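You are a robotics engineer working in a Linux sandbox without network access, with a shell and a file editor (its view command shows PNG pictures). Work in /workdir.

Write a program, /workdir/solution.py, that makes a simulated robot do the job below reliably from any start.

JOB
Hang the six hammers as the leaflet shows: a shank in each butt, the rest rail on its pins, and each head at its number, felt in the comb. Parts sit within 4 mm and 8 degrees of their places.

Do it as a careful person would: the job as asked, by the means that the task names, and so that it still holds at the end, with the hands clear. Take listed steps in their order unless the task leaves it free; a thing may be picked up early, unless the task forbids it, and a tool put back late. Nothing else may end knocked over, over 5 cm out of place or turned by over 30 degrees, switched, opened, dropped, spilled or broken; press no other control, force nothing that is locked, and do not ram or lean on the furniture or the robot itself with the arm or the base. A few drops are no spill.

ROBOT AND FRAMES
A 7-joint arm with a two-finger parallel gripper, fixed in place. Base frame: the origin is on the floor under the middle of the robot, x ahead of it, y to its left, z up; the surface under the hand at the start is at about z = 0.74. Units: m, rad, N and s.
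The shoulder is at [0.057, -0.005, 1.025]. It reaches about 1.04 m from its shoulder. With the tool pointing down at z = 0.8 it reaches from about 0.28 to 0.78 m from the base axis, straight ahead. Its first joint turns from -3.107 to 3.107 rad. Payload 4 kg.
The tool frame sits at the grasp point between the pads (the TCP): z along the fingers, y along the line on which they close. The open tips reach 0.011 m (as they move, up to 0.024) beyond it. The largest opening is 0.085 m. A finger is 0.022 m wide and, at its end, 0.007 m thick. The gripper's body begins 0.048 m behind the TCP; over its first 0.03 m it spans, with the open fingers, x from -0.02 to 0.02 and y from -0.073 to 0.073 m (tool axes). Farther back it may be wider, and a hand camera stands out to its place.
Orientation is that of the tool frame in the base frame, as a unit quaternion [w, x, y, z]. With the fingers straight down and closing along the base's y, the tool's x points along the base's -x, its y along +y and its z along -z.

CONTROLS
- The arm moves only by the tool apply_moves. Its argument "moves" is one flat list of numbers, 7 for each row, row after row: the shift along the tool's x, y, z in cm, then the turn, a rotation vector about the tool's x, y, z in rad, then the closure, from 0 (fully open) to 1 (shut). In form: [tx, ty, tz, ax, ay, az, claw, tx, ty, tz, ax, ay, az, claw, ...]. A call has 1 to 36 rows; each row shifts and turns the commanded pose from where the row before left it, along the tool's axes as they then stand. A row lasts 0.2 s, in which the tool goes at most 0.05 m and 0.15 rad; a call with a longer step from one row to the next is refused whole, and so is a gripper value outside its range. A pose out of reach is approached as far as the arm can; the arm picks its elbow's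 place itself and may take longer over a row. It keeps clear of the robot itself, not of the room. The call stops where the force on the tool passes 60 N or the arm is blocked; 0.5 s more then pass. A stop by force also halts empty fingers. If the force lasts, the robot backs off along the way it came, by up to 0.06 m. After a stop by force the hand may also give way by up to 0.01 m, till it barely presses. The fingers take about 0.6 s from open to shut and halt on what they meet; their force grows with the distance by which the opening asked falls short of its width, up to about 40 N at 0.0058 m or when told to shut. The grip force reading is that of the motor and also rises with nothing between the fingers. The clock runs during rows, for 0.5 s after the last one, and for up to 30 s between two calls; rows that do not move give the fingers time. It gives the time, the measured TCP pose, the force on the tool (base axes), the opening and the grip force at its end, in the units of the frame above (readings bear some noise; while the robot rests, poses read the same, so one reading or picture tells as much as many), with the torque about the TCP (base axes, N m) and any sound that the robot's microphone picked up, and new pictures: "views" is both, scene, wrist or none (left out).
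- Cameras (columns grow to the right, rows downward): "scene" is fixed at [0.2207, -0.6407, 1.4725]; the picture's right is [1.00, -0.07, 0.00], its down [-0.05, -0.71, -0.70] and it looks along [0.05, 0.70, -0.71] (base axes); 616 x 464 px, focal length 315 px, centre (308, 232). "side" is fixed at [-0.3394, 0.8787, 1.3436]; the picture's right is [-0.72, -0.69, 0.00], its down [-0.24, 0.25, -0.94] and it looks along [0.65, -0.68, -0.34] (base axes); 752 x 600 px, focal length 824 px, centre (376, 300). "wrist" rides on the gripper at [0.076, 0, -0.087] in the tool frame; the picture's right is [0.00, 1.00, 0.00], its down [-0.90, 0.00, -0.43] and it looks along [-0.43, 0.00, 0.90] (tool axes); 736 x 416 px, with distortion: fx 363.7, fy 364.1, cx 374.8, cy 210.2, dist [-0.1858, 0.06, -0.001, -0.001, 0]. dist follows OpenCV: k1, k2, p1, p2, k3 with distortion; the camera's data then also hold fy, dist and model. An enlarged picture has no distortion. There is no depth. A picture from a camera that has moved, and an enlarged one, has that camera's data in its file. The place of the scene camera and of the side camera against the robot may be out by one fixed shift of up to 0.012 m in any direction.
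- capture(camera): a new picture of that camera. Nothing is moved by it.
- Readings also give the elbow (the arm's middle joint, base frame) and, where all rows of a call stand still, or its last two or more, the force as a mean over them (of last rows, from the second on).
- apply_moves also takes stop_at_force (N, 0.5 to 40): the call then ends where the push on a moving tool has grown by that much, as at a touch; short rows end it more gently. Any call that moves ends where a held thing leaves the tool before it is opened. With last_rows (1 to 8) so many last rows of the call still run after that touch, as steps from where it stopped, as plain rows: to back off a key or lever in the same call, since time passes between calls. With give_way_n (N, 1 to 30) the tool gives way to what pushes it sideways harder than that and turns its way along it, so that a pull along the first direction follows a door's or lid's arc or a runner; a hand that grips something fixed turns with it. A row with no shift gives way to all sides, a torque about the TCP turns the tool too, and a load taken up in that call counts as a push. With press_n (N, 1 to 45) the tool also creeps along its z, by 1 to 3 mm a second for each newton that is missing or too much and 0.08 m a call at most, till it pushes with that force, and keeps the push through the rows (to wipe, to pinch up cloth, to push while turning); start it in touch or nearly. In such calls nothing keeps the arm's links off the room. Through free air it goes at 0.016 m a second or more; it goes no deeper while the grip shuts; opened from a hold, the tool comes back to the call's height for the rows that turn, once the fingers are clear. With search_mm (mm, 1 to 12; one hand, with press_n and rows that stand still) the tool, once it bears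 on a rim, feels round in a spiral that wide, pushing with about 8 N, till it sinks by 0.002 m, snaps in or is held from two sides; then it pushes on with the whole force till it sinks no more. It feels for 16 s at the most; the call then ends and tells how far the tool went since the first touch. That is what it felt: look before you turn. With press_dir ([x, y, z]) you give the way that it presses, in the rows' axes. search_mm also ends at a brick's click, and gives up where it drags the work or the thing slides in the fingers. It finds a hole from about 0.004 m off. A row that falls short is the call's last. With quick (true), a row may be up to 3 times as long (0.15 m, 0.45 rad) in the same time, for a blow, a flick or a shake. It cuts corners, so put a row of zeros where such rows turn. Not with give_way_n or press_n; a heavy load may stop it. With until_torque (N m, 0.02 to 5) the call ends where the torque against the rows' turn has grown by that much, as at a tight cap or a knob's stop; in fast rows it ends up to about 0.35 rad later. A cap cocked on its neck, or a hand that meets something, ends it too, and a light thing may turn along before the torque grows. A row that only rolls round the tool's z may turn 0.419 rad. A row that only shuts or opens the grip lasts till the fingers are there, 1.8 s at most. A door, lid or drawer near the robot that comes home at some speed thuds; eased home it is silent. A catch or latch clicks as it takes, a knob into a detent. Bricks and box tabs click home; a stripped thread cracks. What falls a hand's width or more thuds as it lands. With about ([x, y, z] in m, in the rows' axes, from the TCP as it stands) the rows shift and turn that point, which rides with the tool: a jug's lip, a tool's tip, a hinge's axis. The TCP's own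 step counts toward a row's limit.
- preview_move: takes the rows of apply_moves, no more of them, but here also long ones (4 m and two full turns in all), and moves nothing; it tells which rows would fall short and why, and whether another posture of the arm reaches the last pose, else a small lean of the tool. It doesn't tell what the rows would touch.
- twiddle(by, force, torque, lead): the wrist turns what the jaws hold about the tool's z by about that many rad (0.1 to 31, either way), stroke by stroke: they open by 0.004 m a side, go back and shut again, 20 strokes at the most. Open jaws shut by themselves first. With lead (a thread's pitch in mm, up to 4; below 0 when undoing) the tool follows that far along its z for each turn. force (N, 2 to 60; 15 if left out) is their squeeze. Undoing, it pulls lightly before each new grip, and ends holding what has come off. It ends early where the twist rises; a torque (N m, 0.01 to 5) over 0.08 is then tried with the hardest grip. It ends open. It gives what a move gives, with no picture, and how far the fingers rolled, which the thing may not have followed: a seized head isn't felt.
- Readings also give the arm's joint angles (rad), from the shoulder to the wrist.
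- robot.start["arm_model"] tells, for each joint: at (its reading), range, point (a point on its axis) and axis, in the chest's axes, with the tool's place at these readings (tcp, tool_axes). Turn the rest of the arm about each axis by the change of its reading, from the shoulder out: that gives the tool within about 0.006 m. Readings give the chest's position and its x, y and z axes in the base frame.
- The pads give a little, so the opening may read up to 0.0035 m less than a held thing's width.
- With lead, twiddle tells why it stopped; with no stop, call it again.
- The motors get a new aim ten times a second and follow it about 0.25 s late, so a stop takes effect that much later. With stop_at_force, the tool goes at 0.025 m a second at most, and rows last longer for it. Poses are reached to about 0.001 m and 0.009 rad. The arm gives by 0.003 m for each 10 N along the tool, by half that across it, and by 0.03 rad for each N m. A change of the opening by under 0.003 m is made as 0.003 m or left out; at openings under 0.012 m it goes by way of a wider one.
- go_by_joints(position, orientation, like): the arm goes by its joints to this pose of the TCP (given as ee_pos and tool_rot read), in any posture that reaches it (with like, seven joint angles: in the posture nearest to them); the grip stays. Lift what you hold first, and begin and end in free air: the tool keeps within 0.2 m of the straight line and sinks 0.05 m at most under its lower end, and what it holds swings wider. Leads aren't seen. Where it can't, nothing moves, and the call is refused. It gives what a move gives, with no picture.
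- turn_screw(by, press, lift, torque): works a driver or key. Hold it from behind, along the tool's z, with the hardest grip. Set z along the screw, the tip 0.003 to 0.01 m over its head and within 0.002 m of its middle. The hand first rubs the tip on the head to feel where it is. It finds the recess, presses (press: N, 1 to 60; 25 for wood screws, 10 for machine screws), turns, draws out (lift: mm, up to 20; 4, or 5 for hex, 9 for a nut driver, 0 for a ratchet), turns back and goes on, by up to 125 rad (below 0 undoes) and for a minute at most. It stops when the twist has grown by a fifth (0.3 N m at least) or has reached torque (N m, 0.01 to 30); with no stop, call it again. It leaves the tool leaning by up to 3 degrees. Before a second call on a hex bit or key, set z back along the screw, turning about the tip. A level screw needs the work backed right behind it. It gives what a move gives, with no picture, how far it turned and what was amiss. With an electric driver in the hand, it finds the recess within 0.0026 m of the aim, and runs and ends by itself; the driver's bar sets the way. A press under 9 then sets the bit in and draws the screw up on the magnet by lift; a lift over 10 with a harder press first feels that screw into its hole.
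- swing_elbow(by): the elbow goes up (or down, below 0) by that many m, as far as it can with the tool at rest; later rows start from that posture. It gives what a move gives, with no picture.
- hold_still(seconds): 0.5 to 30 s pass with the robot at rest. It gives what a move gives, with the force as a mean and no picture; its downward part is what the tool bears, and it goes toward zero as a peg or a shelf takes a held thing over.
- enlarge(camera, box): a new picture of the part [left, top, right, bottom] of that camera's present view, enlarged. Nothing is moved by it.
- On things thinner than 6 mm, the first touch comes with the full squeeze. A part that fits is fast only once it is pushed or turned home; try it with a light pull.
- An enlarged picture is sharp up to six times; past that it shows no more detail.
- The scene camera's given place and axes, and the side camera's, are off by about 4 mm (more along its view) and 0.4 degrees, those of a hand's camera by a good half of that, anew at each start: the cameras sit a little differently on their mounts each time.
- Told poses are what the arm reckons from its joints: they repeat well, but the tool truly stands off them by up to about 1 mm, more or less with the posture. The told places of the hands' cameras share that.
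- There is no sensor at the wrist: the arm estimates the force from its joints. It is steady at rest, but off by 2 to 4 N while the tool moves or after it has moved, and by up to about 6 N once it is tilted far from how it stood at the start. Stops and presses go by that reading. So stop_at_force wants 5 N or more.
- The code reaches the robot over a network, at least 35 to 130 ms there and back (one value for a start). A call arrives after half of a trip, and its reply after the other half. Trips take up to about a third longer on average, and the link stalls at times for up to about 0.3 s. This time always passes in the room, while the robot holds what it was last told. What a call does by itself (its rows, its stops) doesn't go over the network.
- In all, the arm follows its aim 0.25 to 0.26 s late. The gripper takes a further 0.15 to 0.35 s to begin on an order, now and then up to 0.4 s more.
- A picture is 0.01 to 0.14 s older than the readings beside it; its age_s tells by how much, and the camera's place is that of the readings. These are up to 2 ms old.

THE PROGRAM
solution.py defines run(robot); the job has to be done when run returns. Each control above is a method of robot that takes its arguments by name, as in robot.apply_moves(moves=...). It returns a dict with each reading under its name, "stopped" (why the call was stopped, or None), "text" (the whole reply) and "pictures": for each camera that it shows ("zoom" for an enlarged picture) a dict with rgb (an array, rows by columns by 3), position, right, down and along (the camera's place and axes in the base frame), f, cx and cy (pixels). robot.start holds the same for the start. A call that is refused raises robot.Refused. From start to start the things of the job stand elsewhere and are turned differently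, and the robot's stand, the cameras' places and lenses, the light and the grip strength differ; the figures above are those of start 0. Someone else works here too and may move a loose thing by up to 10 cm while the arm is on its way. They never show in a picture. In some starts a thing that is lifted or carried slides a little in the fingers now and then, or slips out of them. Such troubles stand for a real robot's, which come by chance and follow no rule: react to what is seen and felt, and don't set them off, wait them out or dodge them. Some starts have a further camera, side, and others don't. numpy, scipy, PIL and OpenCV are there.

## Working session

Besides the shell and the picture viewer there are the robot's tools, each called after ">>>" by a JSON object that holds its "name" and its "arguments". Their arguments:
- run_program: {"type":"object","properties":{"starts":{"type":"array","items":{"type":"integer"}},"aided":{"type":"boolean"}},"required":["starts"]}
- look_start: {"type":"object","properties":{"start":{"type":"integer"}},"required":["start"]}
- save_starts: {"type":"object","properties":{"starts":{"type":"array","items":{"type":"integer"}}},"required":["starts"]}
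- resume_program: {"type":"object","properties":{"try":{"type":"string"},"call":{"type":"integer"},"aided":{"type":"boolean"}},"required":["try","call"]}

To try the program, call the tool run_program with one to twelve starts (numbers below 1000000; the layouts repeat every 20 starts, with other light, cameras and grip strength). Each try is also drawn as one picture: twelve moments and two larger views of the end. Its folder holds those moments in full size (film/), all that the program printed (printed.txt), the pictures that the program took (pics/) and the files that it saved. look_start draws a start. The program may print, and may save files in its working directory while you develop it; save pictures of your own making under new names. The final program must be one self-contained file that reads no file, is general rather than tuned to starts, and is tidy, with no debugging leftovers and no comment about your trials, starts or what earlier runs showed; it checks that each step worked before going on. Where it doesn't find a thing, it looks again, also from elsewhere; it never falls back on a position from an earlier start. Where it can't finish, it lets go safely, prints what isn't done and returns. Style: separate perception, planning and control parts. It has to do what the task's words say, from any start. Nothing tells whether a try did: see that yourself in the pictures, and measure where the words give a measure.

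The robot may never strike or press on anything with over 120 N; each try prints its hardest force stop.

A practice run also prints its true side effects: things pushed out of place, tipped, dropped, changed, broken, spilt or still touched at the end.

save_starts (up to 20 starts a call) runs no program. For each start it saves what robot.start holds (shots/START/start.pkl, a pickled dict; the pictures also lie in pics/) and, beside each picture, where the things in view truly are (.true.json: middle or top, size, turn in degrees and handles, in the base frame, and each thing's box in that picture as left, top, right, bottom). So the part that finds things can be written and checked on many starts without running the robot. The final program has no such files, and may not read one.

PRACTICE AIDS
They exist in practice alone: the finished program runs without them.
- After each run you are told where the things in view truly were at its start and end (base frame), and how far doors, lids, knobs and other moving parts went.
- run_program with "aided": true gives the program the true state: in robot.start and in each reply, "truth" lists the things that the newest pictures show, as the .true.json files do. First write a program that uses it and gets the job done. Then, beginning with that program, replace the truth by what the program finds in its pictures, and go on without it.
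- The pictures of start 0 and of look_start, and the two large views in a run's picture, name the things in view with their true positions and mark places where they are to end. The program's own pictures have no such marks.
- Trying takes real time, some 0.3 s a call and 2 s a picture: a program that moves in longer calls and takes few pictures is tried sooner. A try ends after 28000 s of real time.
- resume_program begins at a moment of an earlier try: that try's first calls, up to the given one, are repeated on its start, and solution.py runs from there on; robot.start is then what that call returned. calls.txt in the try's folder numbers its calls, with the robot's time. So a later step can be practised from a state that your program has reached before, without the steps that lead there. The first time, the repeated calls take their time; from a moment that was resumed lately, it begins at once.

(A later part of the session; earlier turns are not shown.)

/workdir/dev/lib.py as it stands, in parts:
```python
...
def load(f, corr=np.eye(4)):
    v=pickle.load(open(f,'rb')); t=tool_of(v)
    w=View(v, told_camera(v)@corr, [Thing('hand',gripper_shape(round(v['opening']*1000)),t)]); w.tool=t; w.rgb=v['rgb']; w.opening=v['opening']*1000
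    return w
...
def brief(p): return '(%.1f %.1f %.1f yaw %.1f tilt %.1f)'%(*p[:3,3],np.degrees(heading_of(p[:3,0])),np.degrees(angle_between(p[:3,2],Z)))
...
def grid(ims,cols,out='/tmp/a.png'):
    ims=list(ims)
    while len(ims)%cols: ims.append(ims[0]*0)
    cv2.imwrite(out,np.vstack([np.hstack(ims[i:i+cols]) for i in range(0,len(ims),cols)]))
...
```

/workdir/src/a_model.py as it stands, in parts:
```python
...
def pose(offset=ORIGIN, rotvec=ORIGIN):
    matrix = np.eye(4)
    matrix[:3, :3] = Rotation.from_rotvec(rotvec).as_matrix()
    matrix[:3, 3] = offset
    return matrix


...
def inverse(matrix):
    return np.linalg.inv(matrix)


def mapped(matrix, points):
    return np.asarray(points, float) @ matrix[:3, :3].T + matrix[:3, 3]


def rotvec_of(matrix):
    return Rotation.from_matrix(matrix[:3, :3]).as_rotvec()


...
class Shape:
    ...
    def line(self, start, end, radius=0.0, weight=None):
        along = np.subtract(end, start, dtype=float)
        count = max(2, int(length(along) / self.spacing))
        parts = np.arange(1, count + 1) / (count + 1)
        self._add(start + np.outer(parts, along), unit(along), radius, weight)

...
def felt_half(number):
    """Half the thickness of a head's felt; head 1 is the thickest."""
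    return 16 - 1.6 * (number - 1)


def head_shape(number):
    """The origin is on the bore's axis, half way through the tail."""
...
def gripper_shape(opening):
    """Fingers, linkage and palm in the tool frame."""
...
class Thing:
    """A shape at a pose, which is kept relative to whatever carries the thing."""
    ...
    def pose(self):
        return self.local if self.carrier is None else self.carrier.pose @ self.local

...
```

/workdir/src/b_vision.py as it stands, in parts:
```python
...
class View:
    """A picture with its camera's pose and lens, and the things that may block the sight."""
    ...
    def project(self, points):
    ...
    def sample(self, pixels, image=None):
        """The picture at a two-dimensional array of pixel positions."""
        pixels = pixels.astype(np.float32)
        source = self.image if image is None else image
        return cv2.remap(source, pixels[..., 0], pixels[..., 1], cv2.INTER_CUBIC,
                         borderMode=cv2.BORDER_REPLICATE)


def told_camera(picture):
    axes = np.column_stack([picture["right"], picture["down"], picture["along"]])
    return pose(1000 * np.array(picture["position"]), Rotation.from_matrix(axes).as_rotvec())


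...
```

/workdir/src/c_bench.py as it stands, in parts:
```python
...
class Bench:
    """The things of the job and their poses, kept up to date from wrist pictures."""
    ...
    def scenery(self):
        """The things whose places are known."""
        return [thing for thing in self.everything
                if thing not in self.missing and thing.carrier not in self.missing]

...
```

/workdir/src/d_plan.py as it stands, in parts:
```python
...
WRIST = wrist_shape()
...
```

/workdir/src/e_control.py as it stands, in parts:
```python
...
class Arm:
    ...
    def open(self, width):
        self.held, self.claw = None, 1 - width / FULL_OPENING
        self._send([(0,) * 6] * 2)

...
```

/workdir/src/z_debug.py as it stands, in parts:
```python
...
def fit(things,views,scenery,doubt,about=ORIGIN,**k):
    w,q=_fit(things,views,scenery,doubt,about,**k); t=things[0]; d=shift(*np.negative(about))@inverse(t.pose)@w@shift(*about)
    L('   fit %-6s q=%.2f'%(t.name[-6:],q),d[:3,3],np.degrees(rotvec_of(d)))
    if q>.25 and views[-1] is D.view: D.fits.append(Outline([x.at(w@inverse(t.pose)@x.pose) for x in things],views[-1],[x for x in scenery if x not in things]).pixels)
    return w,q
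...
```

View /tmp/a.png

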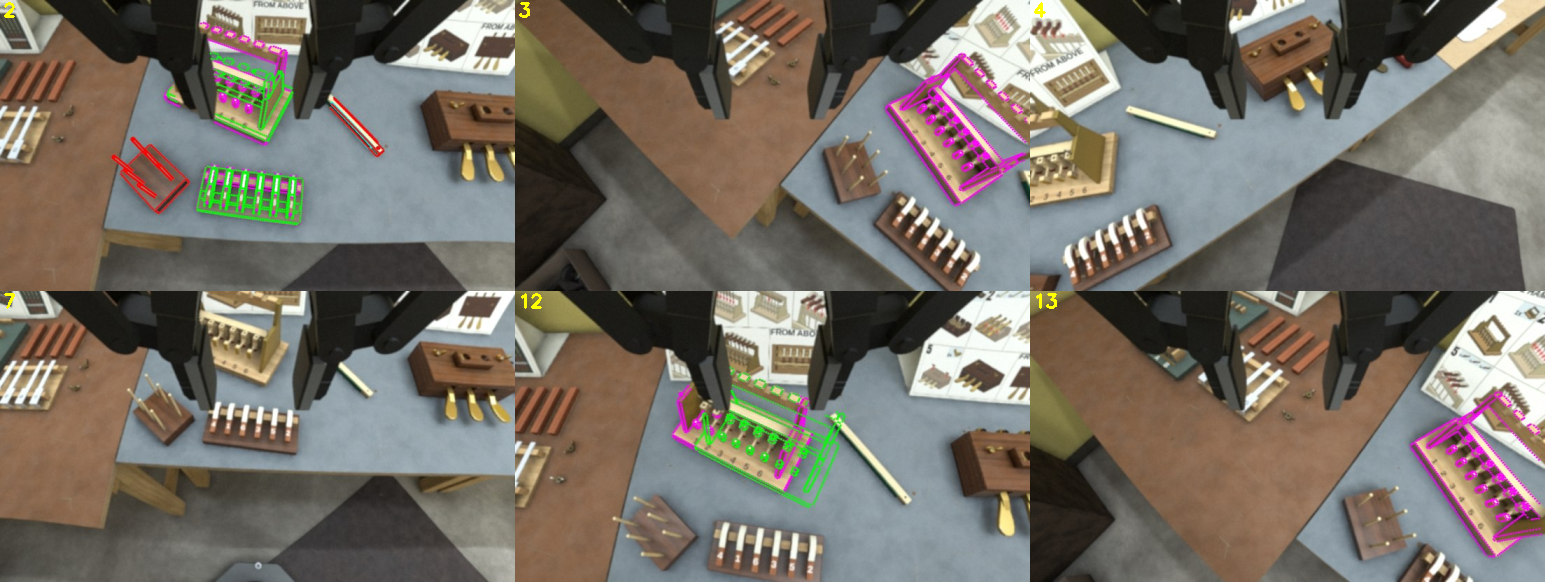

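```bash
cd /workdir && awk '/== fetch_rail/{p=1} /SETBACK/{if(p)exit} p' runs/014_start29/log.txt | cut -c1-130 | head; grep -A3 "== let_go" runs/014_start29/log.txt >/dev/null; python - <<'E'
exec(open('/workdir/dev/lib.py').read())
v=pickle.load(open('runs/014_start29/v036.pkl','rb')); J=v['things'][0][1]
for t in v['things'][3:10]: print(t[0],brief(inverse(J)@t[1]) if t[0]=='shank' else brief(t[1]))
E
echo; awk '/== fetch_rail/{p=1} /== read_heads/{p=0} p' runs/014_start27/log.txt | cut -c1-190 | head -24
```

```text
== fetch_rail
  mv 2   [724.7 114.6 939.6] F [-1.5 -1.2 -1.8] op 36.1 S709 q7 -0.31   
  mv 22   [ 680.7 -238.2  977.1] F [-0.8  1.5  0.2] op 36.1 S716 q7 2.75   
PIC 35 f=363 t=197 call 141
   fit t rail q=0.75 [ 0.6 -2.9 -1.1] [-0.2  0.  -0. ]
== shift_rail
  mv 36   [ 589.7 -226.5 1075.4] F [-3.3 -0.6  0.3] op 36.1 S679 q7 -1.84   
  mv 8   [ 574.2 -224.4 1092.5] F [-0.2 -0.5  0.1] op 36.1 S675 q7 -2.61   
PIC 36 f=363 t=207 call 144
rest rail (699.5 -250.3 746.2 yaw 47.8 tilt 0.2)
shank (-48.0 -5.0 73.9 yaw 0.0 tilt 0.4)
shank (-79.9 -5.0 74.0 yaw -0.0 tilt 0.4)
shank (-16.0 -5.0 73.9 yaw 0.0 tilt 0.4)
shank (47.9 -5.0 73.9 yaw -0.0 tilt 0.3)
shank (16.1 -5.0 73.9 yaw 0.0 tilt 0.3)
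shank (80.0 -5.0 73.9 yaw 0.0 tilt 0.4)

== fetch_rail
  mv 2   [784.5  -7.8 945.7] F [-0.4  1.4 -2.2] op 35.9 S709 q7 2.96   
  mv 36   [ 687.4 -149.2  977.1] F [-0.1  0.6  0.1] op 35.9 S686 q7 -1.54   
  mv 12   [ 659.9 -189.9  980.4] F [-0.9  0.8 -1.6] op 35.9 S683 q7 -2.78   
PIC 47 f=363 t=239 call 178
   fit t rail q=0.65 [-0.2  2.3 -0.8] [ 0.1  0.  -0.8]
  mv 10   [ 594.9 -239.   791.5] F [-1.   1.9  0. ] op 35.9 S559 q7 -2.08   
PIC 48 f=363 t=242 call 180
   fit t rail q=0.74 [-0.7 -0.4  2.2] [ 0.  -0.  -0.1]
  mv 2   [ 594.7 -240.1  791.6] F [-1.3  2.   0. ] op 35.9 S559 q7 -2.06   
  mv 6 g [ 595.3 -239.4  768.3] F [-2.5  0.6  0.6] op 35.9 S556 q7 -2.06   
  mv 2 g [ 595.3 -239.4  768.5] F [-2.5  0.6  0.6] op 35.9 S556 q7 -2.06   
  mv 2   [ 595.  -239.7  769.4] F [-2.2  0.1  1.5] op 19.7 S557 q7 -2.09   
  mv 6   [ 595.3 -239.3  789.2] F [-1.2  0.8 -0.9] op 19.7 S560 q7 -2.10 held@jig [ 257.8 -110.3   28.1] [  0.2  -0.4 -62.7]  
  mv 13   [ 594.1 -240.1  945. ] F [-1.4  0.6 -1. ] op 0.0 S598 q7 -2.13 held@jig [ 258.1 -111.3  184.6] [  0.4  -0.1 -62.7] stopped in row 4: the held thing left the tool; the commanded pos
!! SETBACK the rest rail slipped out of the fingers
  mv 2   [ 594.4 -240.3  944.6] F [-1.4  0.2 -1.1] op 30.0 S598 q7 -2.13   
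  mv 8   [ 593.6 -240.2  975.5] F [-1.   0.7 -1.7] op 30.0 S609 q7 -2.14   
  mv 36   [ 563.3 -211.6 1075.4] F [-0.6 -0.6  1.3] op 30.0 S654 q7 2.20   
  mv 3   [ 562.3 -210.9 1078.7] F [-2.1 -0.8  1.5] op 30.0 S656 q7 2.33   
PIC 49 f=363 t=262 call 191
TRUTH [(' rail', [0.675, -0.202, 0.748], -148.0, 0)]
  mv 36   [ 553.3 -237.2 1078.9] F [-1.1  2.6  1.4] op 30.0 S656 q7 -2.05   
  mv 7   [ 551.5 -242.  1078.4] F [-1.3  0.7  0.7] op 30.0 S656 q7 -2.66   
```

```bash
cd /workdir && awk '/== place_head 1/{p=1} /SETBACK/{if(p&&++n==2)exit} p' runs/014_start23/log.txt | grep -v "fit jig" | cut -c1-150 | head -40
```

```text
== place_head 1
  mv 13   [436.7 411.5 966.8] F [ 0.4  0.8 -0.9] op 10.4 S610 q7 -2.95 held@jig [-47.9  -2.4 216.8] [ 0.1  0.3 -0. ]  
   TRUE-est [ 0.2 -1.3 -3. ] tilt 3 est tilt 0.3
PIC 53 f=363 t=312 call 223
  mv 2   [436.9 411.6 959.2] F [-0.6  0.2 -1.1] op 10.4 S609 q7 -2.95 held@jig [-47.5  -2.8 209.6] [-0.1 -0.2 -0.2]  
   TRUE-est [ 0.1 -0.  -2.3] tilt 4 est tilt 0.3
PIC 54 f=385 t=313 call 226
   fit shank  q=0.73 [0. 0. 0.] [-0.2  0.   0. ]
   TRUE-est [ 0.1 -0.  -2.3] tilt 4 est tilt 0.3
PIC 55 f=645 t=313 call 228
   fit head 2 q=0.59 [ 0.1  0.2 -0.1] [-0.7 -0.4  0.1]
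   fit head 2 q=0.67 [ 0.  -0.9  2.3] [-5.7 -0.3  0.1]
  mv 6 g [435.3 410.4 937.5] F [ 0.5 -1.  -1.3] op 10.4 S568 q7 -2.92 held@jig [-48.2  -4.7 189.9] [0.1 0.1 0.1]  
  mv 2 g [435.7 409.7 934.4] F [ 0.  -0.2  0.9] op 10.4 S567 q7 -2.92 held@jig [-47.5  -5.  186.8] [0.1 0.2 0.1]  
  mv 2 g [435.5 410.7 934.2] F [-0.5 -0.9  2.5] op 10.4 S567 q7 -2.92 held@jig [-48.3  -4.3 186.6] [0.1 0.1 0.1]  
   TRUE-est [-0.   1.1 -2.5] tilt 3 est tilt 0.3
PIC 56 f=771 t=318 call 233
   fit head 2 q=0.69 [-0. -0. -0.] [ 0.1 -0.2 -0.1]
   fit head 2 q=0.69 [-0. -0. -0.] [ 0.1 -0.2 -0.1]
  mv 8 g [436.6 411.1 934.5] F [-1.2  1.1  1.9] op 10.4 S567 q7 -2.92 held@jig [-47.7  -3.4 186.8] [ 0.4 -0.  -0. ] stopped in row 7: the force on the
  mv 4   [435.9 410.8 943.8] F [-1.4  1.8 -0.8] op 10.4 S572 q7 -2.93 held@jig [-48.   -4.1 196.2] [ 0.  -0.5 -0.1]  
!! SETBACK head 2 does not go onto its shank
== place_head 1
  mv 4   [435.8 410.3 964.4] F [ 0.3 -0.2 -2.3] op 10.4 S580 q7 -2.93 held@jig [-47.8  -4.5 216.8] [ 0.   0.3 -0.2]  
   TRUE-est [ 0.1  0.5 -2.6] tilt 2 est tilt 0.2
PIC 57 f=363 t=323 call 238
  mv 2   [434.6 410.  957.3] F [-0.3  0.2 -0.9] op 10.4 S576 q7 -2.92 held@jig [-48.3  -5.2 209.9] [-0.1  0.2  0.4]  
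   TRUE-est [ 0.3  0.9 -2.5] tilt 2 est tilt 0.2
PIC 58 f=374 t=324 call 241
   fit shank  q=0.69 [-0.  0.  0.] [-0.4  0.1  0. ]
   TRUE-est [ 0.3  0.9 -1.5] tilt 2 est tilt 0.2
PIC 59 f=663 t=324 call 243
   fit head 2 q=0.70 [0.  0.  0.1] [-0.  -0.2 -0. ]
   fit head 2 q=0.72 [-0.   0.1  0.3] [ 4.3 -0.2 -0.1]
  mv 6 g [435.6 410.5 936.8] F [-1.3  0.1 -1.8] op 10.4 S569 q7 -2.92 held@jig [-47.8  -4.4 189.3] [-0.  -0.1 -0.2]  
  mv 2 g [436.1 411.1 934.5] F [-0.1  0.7  1.1] op 10.4 S569 q7 -2.92 held@jig [-47.8  -3.6 187. ] [-0.  -0.1 -0.2]  
  mv 2 g [436.2 411.2 934.3] F [-0.7  1.   2.8] op 10.4 S569 q7 -2.92 held@jig [-47.8  -3.5 186.8] [ 0.   0.  -0.2]  
  mv 2 g [435.4 411.1 934.3] F [-0.3  0.7  3.1] op 10.4 S568 q7 -2.92 held@jig [-48.3  -4.1 186.8] [ 0.   0.  -0.2]  
  mv 2 g [436.  410.3 934. ] F [-1.3  1.2  4.8] op 10.4 S568 q7 -2.92 held@jig [-47.4  -4.3 186.5] [ 0.   0.  -0.2]  
  mv 2 g [435.1 410.3 934.2] F [-0.8  0.5  6.6] op 10.4 S567 q7 -2.92 held@jig [-48.   -4.9 186.7] [ 0.1 -0.  -0.2]  
```

```bash
cd /workdir && cat >> dev/lib.py <<'E'
def dec(p):
    p=dict(p); p['rgb']=cv2.imdecode(p['rgb'],1); return p
def state(run,n):
    d=glob.glob('/workdir/runs/'+run)[-1]; v=pickle.load(open('%s/v%03d.pkl'%(d,n),'rb')); b=Bench(); b.missing=set(); b.table=v['table']
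    hand=Thing('hand',gripper_shape(round(v['opening'])),v['tool']); held=None; C={'hand':hand,None:None,**{t.name:t for t in b.everything[:4]}}
    for t,(nm,p,c,m) in zip(b.everything,v['things']):
        t.name=nm; t.carrier=C[c]; t.pose=p
        if nm.startswith('head ') and nm[-1].isdigit(): t.shape=head_shape(int(nm[-1]))
        if c=='hand': held=t
        if m: b.missing.add(t)
    w=View(dec(v['pic']),v['camera'],[hand]); s=None
    import os
    if os.path.exists('%s/s%03d.pkl'%(d,n)):
        p=dec(pickle.load(open('%s/s%03d.pkl'%(d,n),'rb'))); s=View(p,told_camera(p),[hand,Thing('wrist',WRIST,v['tool'])])
    T=pickle.load(open('%s/t%03d.pkl'%(d,n),'rb')) if os.path.exists('%s/t%03d.pkl'%(d,n)) else []
    return b,hand,held,w,s,T
E
ls runs/014_start23/s*.pkl | tr '\n' ' ' | sed 's/runs.014_start23.//g;s/.pkl//g'; echo; ls runs/014_start27/s*.pkl | tr '\n' ' ' | sed 's/runs.014_start27.//g;s/.pkl//g'; echo;  ls runs/014_start29/s*.pkl | tr '\n' ' ' | sed 's/runs.014_start29.//g;s/.pkl//g'
python - <<'E'
exec(open('/workdir/dev/lib.py').read())
ims=[]
for r,ns in(('014_start23',(17,45,55)),('014_start27',(17,57,79)),('014_start29',(12,52,76))):
    for n in ns:
        while True:
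            b,hand,held,w,s,T=state(r,n)
            if s: break
            n+=1
        ims.append(cv2.resize(np.ascontiguousarray(s.image.clip(0,255).astype(np.uint8)[...,::-1]),None,fx=.8,fy=.8))
grid(ims,3)
E
```

```text
s005 s006 s007 s010 s011 s012 s015 s016 s017 s018 s019 s022 s023 s024 s027 s028 s029 s032 s033 s034 s035 s036 s040 s041 s042 s043 s047 s048 s049 s050 s053 s054 s055 s056 s057 s058 s059 s060 s061 s062 s063 s064 s065 s066 s067 s068 s069 s070 s071 s072 s073 s077 s078 s079 s080 s083 s084 s085 s086 s087 s090 s091 s092 s093 s096 s097 s098 s099 s100 
s014 s015 s016 s019 s020 s021 s024 s025 s026 s027 s030 s031 s032 s035 s036 s037 s038 s041 s042 s043 s044 s045 s053 s054 s055 s056 s059 s060 s061 s062 s065 s066 s067 s068 s071 s072 s073 s074 s077 s078 s079 s080 s083 s084 s085 s086 
s006 s007 s008 s011 s012 s013 s016 s017 s018 s021 s022 s023 s026 s027 s028 s031 s032 s033 s049 s050 s051 s052 s055 s056 s057 s058 s061 s062 s063 s064 s067 s068 s069 s070 s073 s074 s075 s076 s079 s080 s081 s082 
```

View /tmp/a.png

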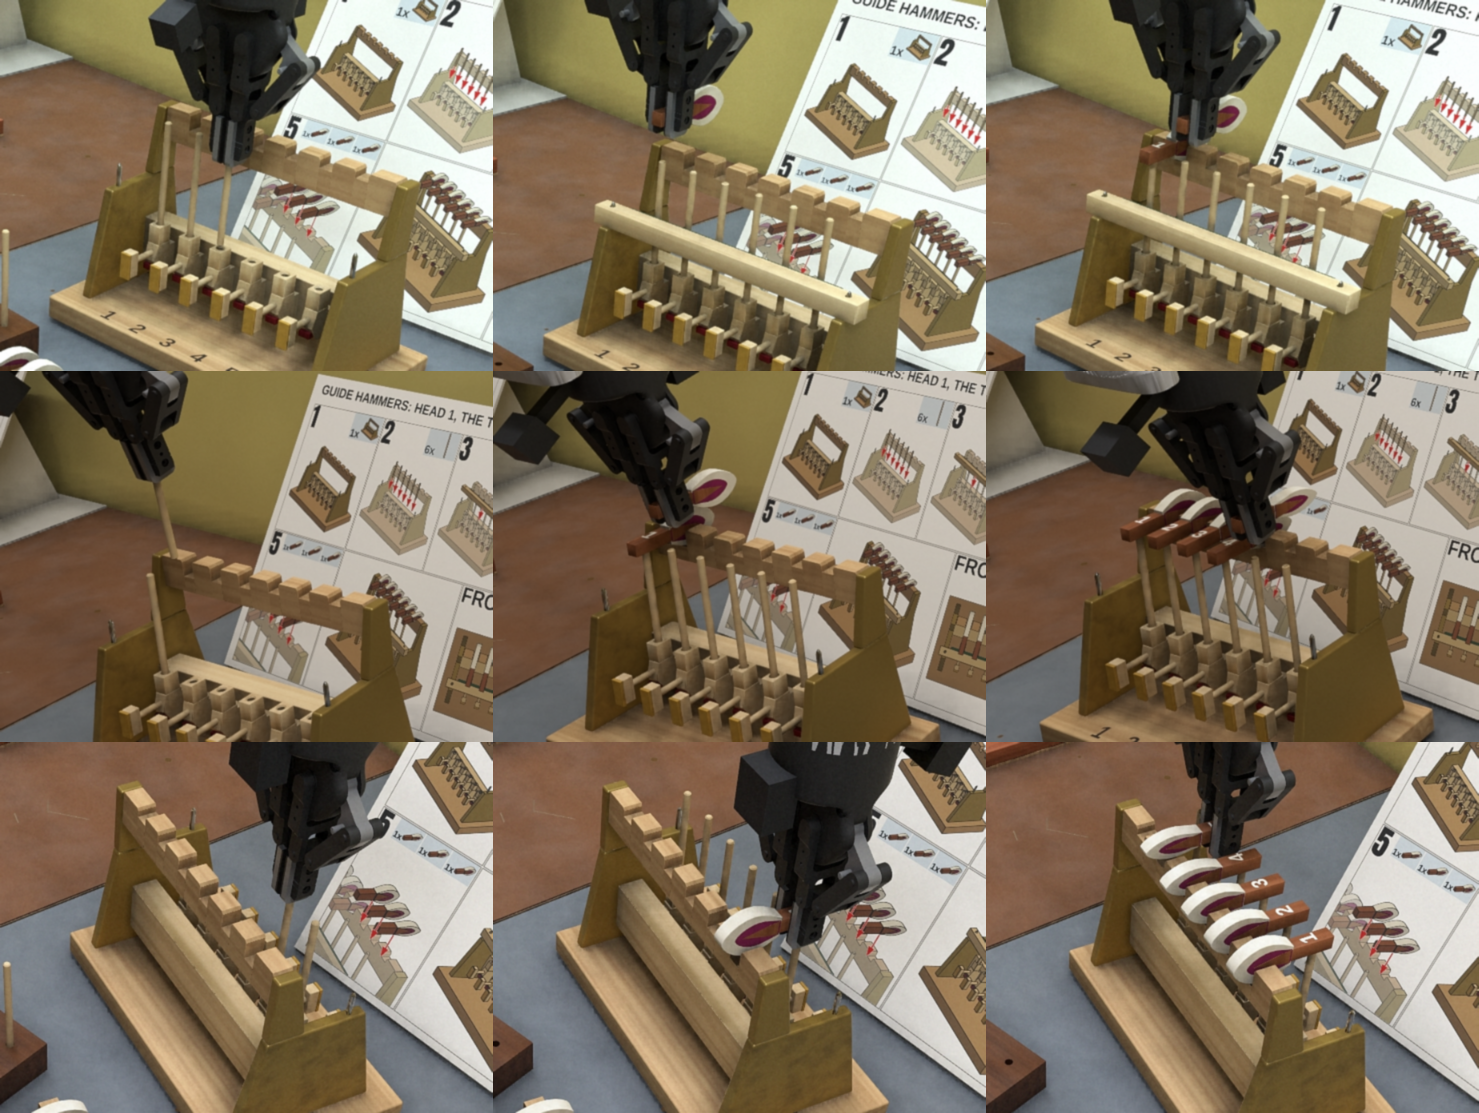

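```bash
cd /workdir && cat > dev/t5.py <<'E'
exec(open('/workdir/dev/lib.py').read())
def register(b,s,doubt=(9,9,9,.007,.007,.007)):
    seen,q=fit([b.jig],[s],b.scenery(),doubt,(0,0,100)); d=mapped(seen,(0,0,100))-mapped(b.jig.pose,(0,0,100))
    s.camera=b.jig.pose@inverse(seen)@s.camera; s.eye=s.camera[:3,3]; return q,d,np.degrees(rotvec_of(seen@inverse(b.jig.pose)))
if __name__=='__main__':
  ims=[]
  for r,ns in(('014_start29',(52,58,64,70,76,82)),('014_start27',(56,62,68,74,80,86))):
    for n in ns:
        b,hand,held,w,s,T=state(r,n); t=time.time(); print(r,n,held.name,*register(b,s),'%.1f'%(time.time()-t))
        side=np.sign(mapped(inverse(held.pose),s.eye)[0])
        ys,zs=np.meshgrid(np.arange(10,74,1/8),np.arange(22,-22,-1/8)); P=np.dstack([0*ys+side*5.25,ys,zs])
        im=np.ascontiguousarray(s.sample(s.project(mapped(held.pose,P))).clip(0,255).astype(np.uint8)[...,::-1])
        for p in held.shape.edges:
            if p[0]==5.25: cv2.circle(im,(int((p[1]-10)*8),int((22-p[2])*8)),1,(0,255,0),-1)
        for y in range(20,71,10): cv2.line(im,((y-10)*8,170),((y-10)*8,182),(255,255,0),1)
        ims.append(im)
  grid(ims,3)
E
python dev/t5.py
```

```text
014_start29 52 head 1 0.6946447264793215 [0.21 3.3  0.44] [-0.27  0.   -0.32] 0.2
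014_start29 58 head 2 0.6898610582525627 [ 0.41  3.59 -0.17] [-0.25 -0.   -0.33] 0.2
014_start29 64 head 3 0.6808099794457897 [0.57 3.45 0.12] [-0.24  0.05 -0.42] 0.2
014_start29 70 head 4 0.6922854691305507 [ 0.35  3.72 -0.26] [-0.4   0.1  -0.27] 0.1
014_start29 76 head 5 0.6734553355693822 [ 0.59  4.09 -0.57] [-0.36  0.01 -0.33] 0.1
014_start29 82 head 6 0.6569790729865789 [ 1.06  4.28 -1.05] [-0.4  -0.04 -0.29] 0.2
014_start27 56 head 1 0.6049873199062444 [-4.78  2.4  -2.38] [-0.19 -0.11  0.38] 0.2
014_start27 62 head 2 0.5998201401372705 [-4.87  2.05 -2.05] [-0.23 -0.11  0.33] 0.2
014_start27 68 head 3 0.6055572716387357 [-4.94  2.69 -2.53] [-0.15 -0.13  0.46] 0.2
014_start27 74 head 4 0.5980396554113928 [-4.19  2.76 -2.86] [-0.01 -0.14  0.4 ] 0.2
014_start27 80 head 5 0.6024474199640285 [-4.81  2.32 -2.68] [ 0.08 -0.04  0.47] 0.1
014_start27 86 head 6 0.6047317181765236 [-4.67  2.54 -2.92] [-0.04  0.05  0.29] 0.1
```

View /tmp/a.png

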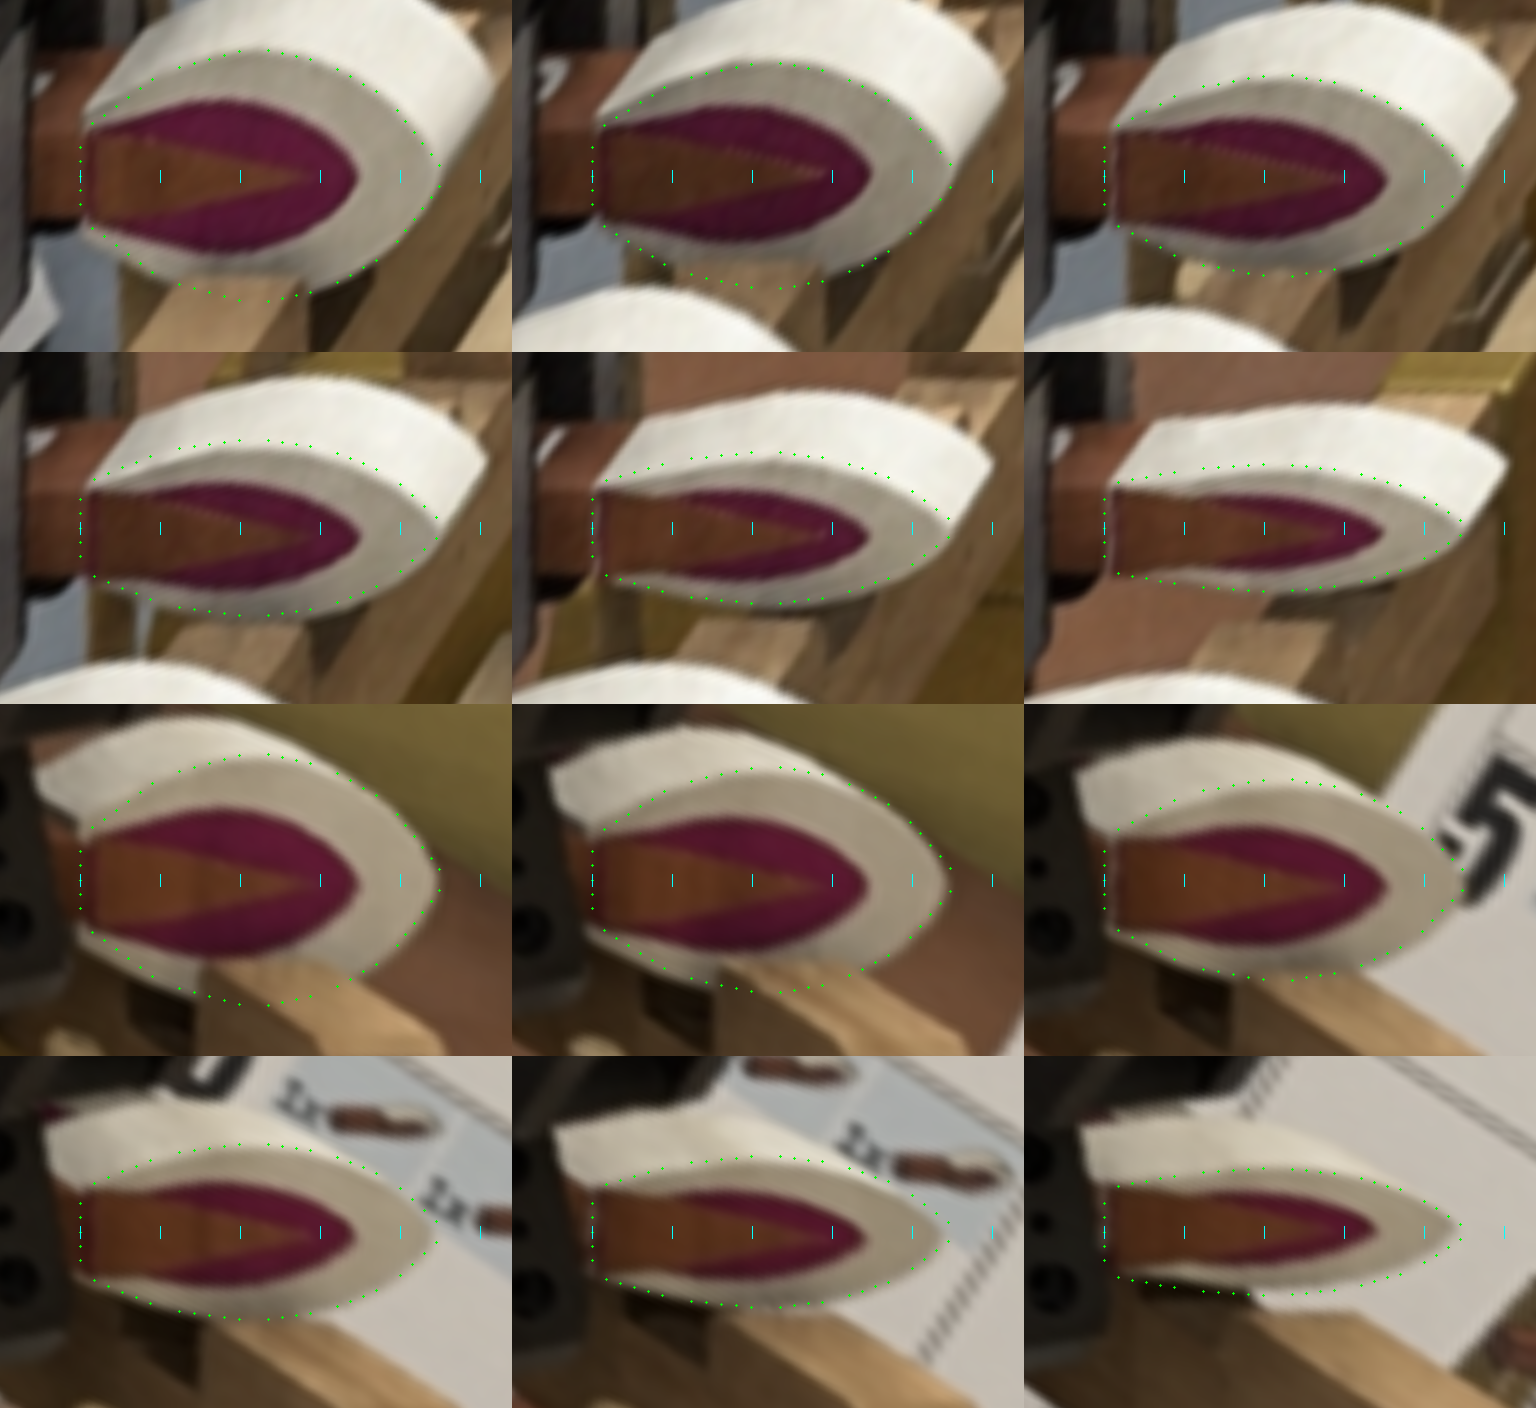

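```bash
cd /workdir && cat > dev/t6.py <<'E'
exec(open('/workdir/dev/t5.py').read().split("if __name__")[0])
R={}
for r,ns in(('014_start29',(51,52,57,58,63,64,69,70,75,76,81,82)),('014_start27',(55,56,61,62,67,68,73,74,79,80,85,86))):
    for n in ns:
        b,hand,held,w,s,T=state(r,n); register(b,s)
        side=np.sign(mapped(inverse(held.pose),s.eye)[0])
        yy=np.arange(10,74,1/8); zz=np.arange(22,-22,-1/8)
        ys,zs=np.meshgrid(yy,zz); P=np.dstack([0*ys+side*5.25,ys,zs])
        im=s.sample(s.project(mapped(held.pose,P))); g=im[...,1]
        gz=np.gradient(g,axis=0); gy=np.gradient(g,axis=1); h=felt_half(int(held.name[-1]))
        row=176; tip=yy[np.argmax(gy[row-4:row+5].mean(0)*((yy>50)&(yy<59)))]; out=[tip]
        for dy in(-26,-22,-18,-14,-10,-6,-3,-1.5):
            c=gz[:,np.argmin(abs(yy-tip-dy))]; up=zz[np.argmin(c*((zz>-1)&(zz<.8*h)))]; lo=zz[np.argmax(c*((zz<1)&(zz>-.8*h)))]; out.append((up-lo)/2/h)
        c=np.abs(gy[row-2:row+3].mean(0)); out.append(yy[np.argmax(c*((yy>61)&(yy<68)))]-tip)
        for dy in(-26,-22,-18,-13,-8,-4,0,4,7):
            k=np.argmin(abs(yy-tip-dy)); c=gz[:,k]; mid=.3*0; core=np.interp(dy,(-26,-22,-18,-14,-10,-6,-3,-1.5,0),list(out[1:9])+[0])*h
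            z0=(zz[np.argmin(gz[:,np.argmin(abs(yy-tip+10))]*((zz>-1)&(zz<.8*h)))]-out[5]*h)
            out.append((zz[np.argmin(c*((zz>core+z0+1.6)&(zz<h+2)))]-z0)/h)
        R.setdefault(held.name,[]).append(out)
for k in sorted(R): print(k,np.median(R[k],0))
E
python dev/t6.py
```

```text
head 1 [54.81  0.5   0.56  0.59  0.58  0.53  0.41  0.29  0.19 10.12  0.76  0.85  0.94  0.99  0.95  0.86  0.12  0.54  0.37]
head 2 [54.44  0.49  0.56  0.58  0.58  0.52  0.41  0.28  0.2  10.44  0.77  0.86  0.93  0.99  0.95  0.86  0.45  0.53  0.35]
head 3 [54.38  0.49  0.54  0.58  0.58  0.52  0.42  0.31  0.21 10.38  0.77  0.86  0.96  0.98  0.95  0.87  0.15  0.58  0.45]
head 4 [54.44  0.5   0.55  0.59  0.59  0.52  0.42  0.3   0.23 10.75  0.74  0.84  0.92  0.97  0.93  0.86  0.15  0.58  0.41]
head 5 [53.75  0.48  0.56  0.59  0.57  0.53  0.42  0.31  0.2  10.5   0.77  0.84  0.93  0.96  0.94  0.86  0.75  0.6   0.41]
head 6 [54.12  0.58  0.57  0.59  0.59  0.52  0.42  0.3   0.21 10.31  0.81  0.87  0.93  0.97  0.97  0.86  0.74  0.54  0.39]
```

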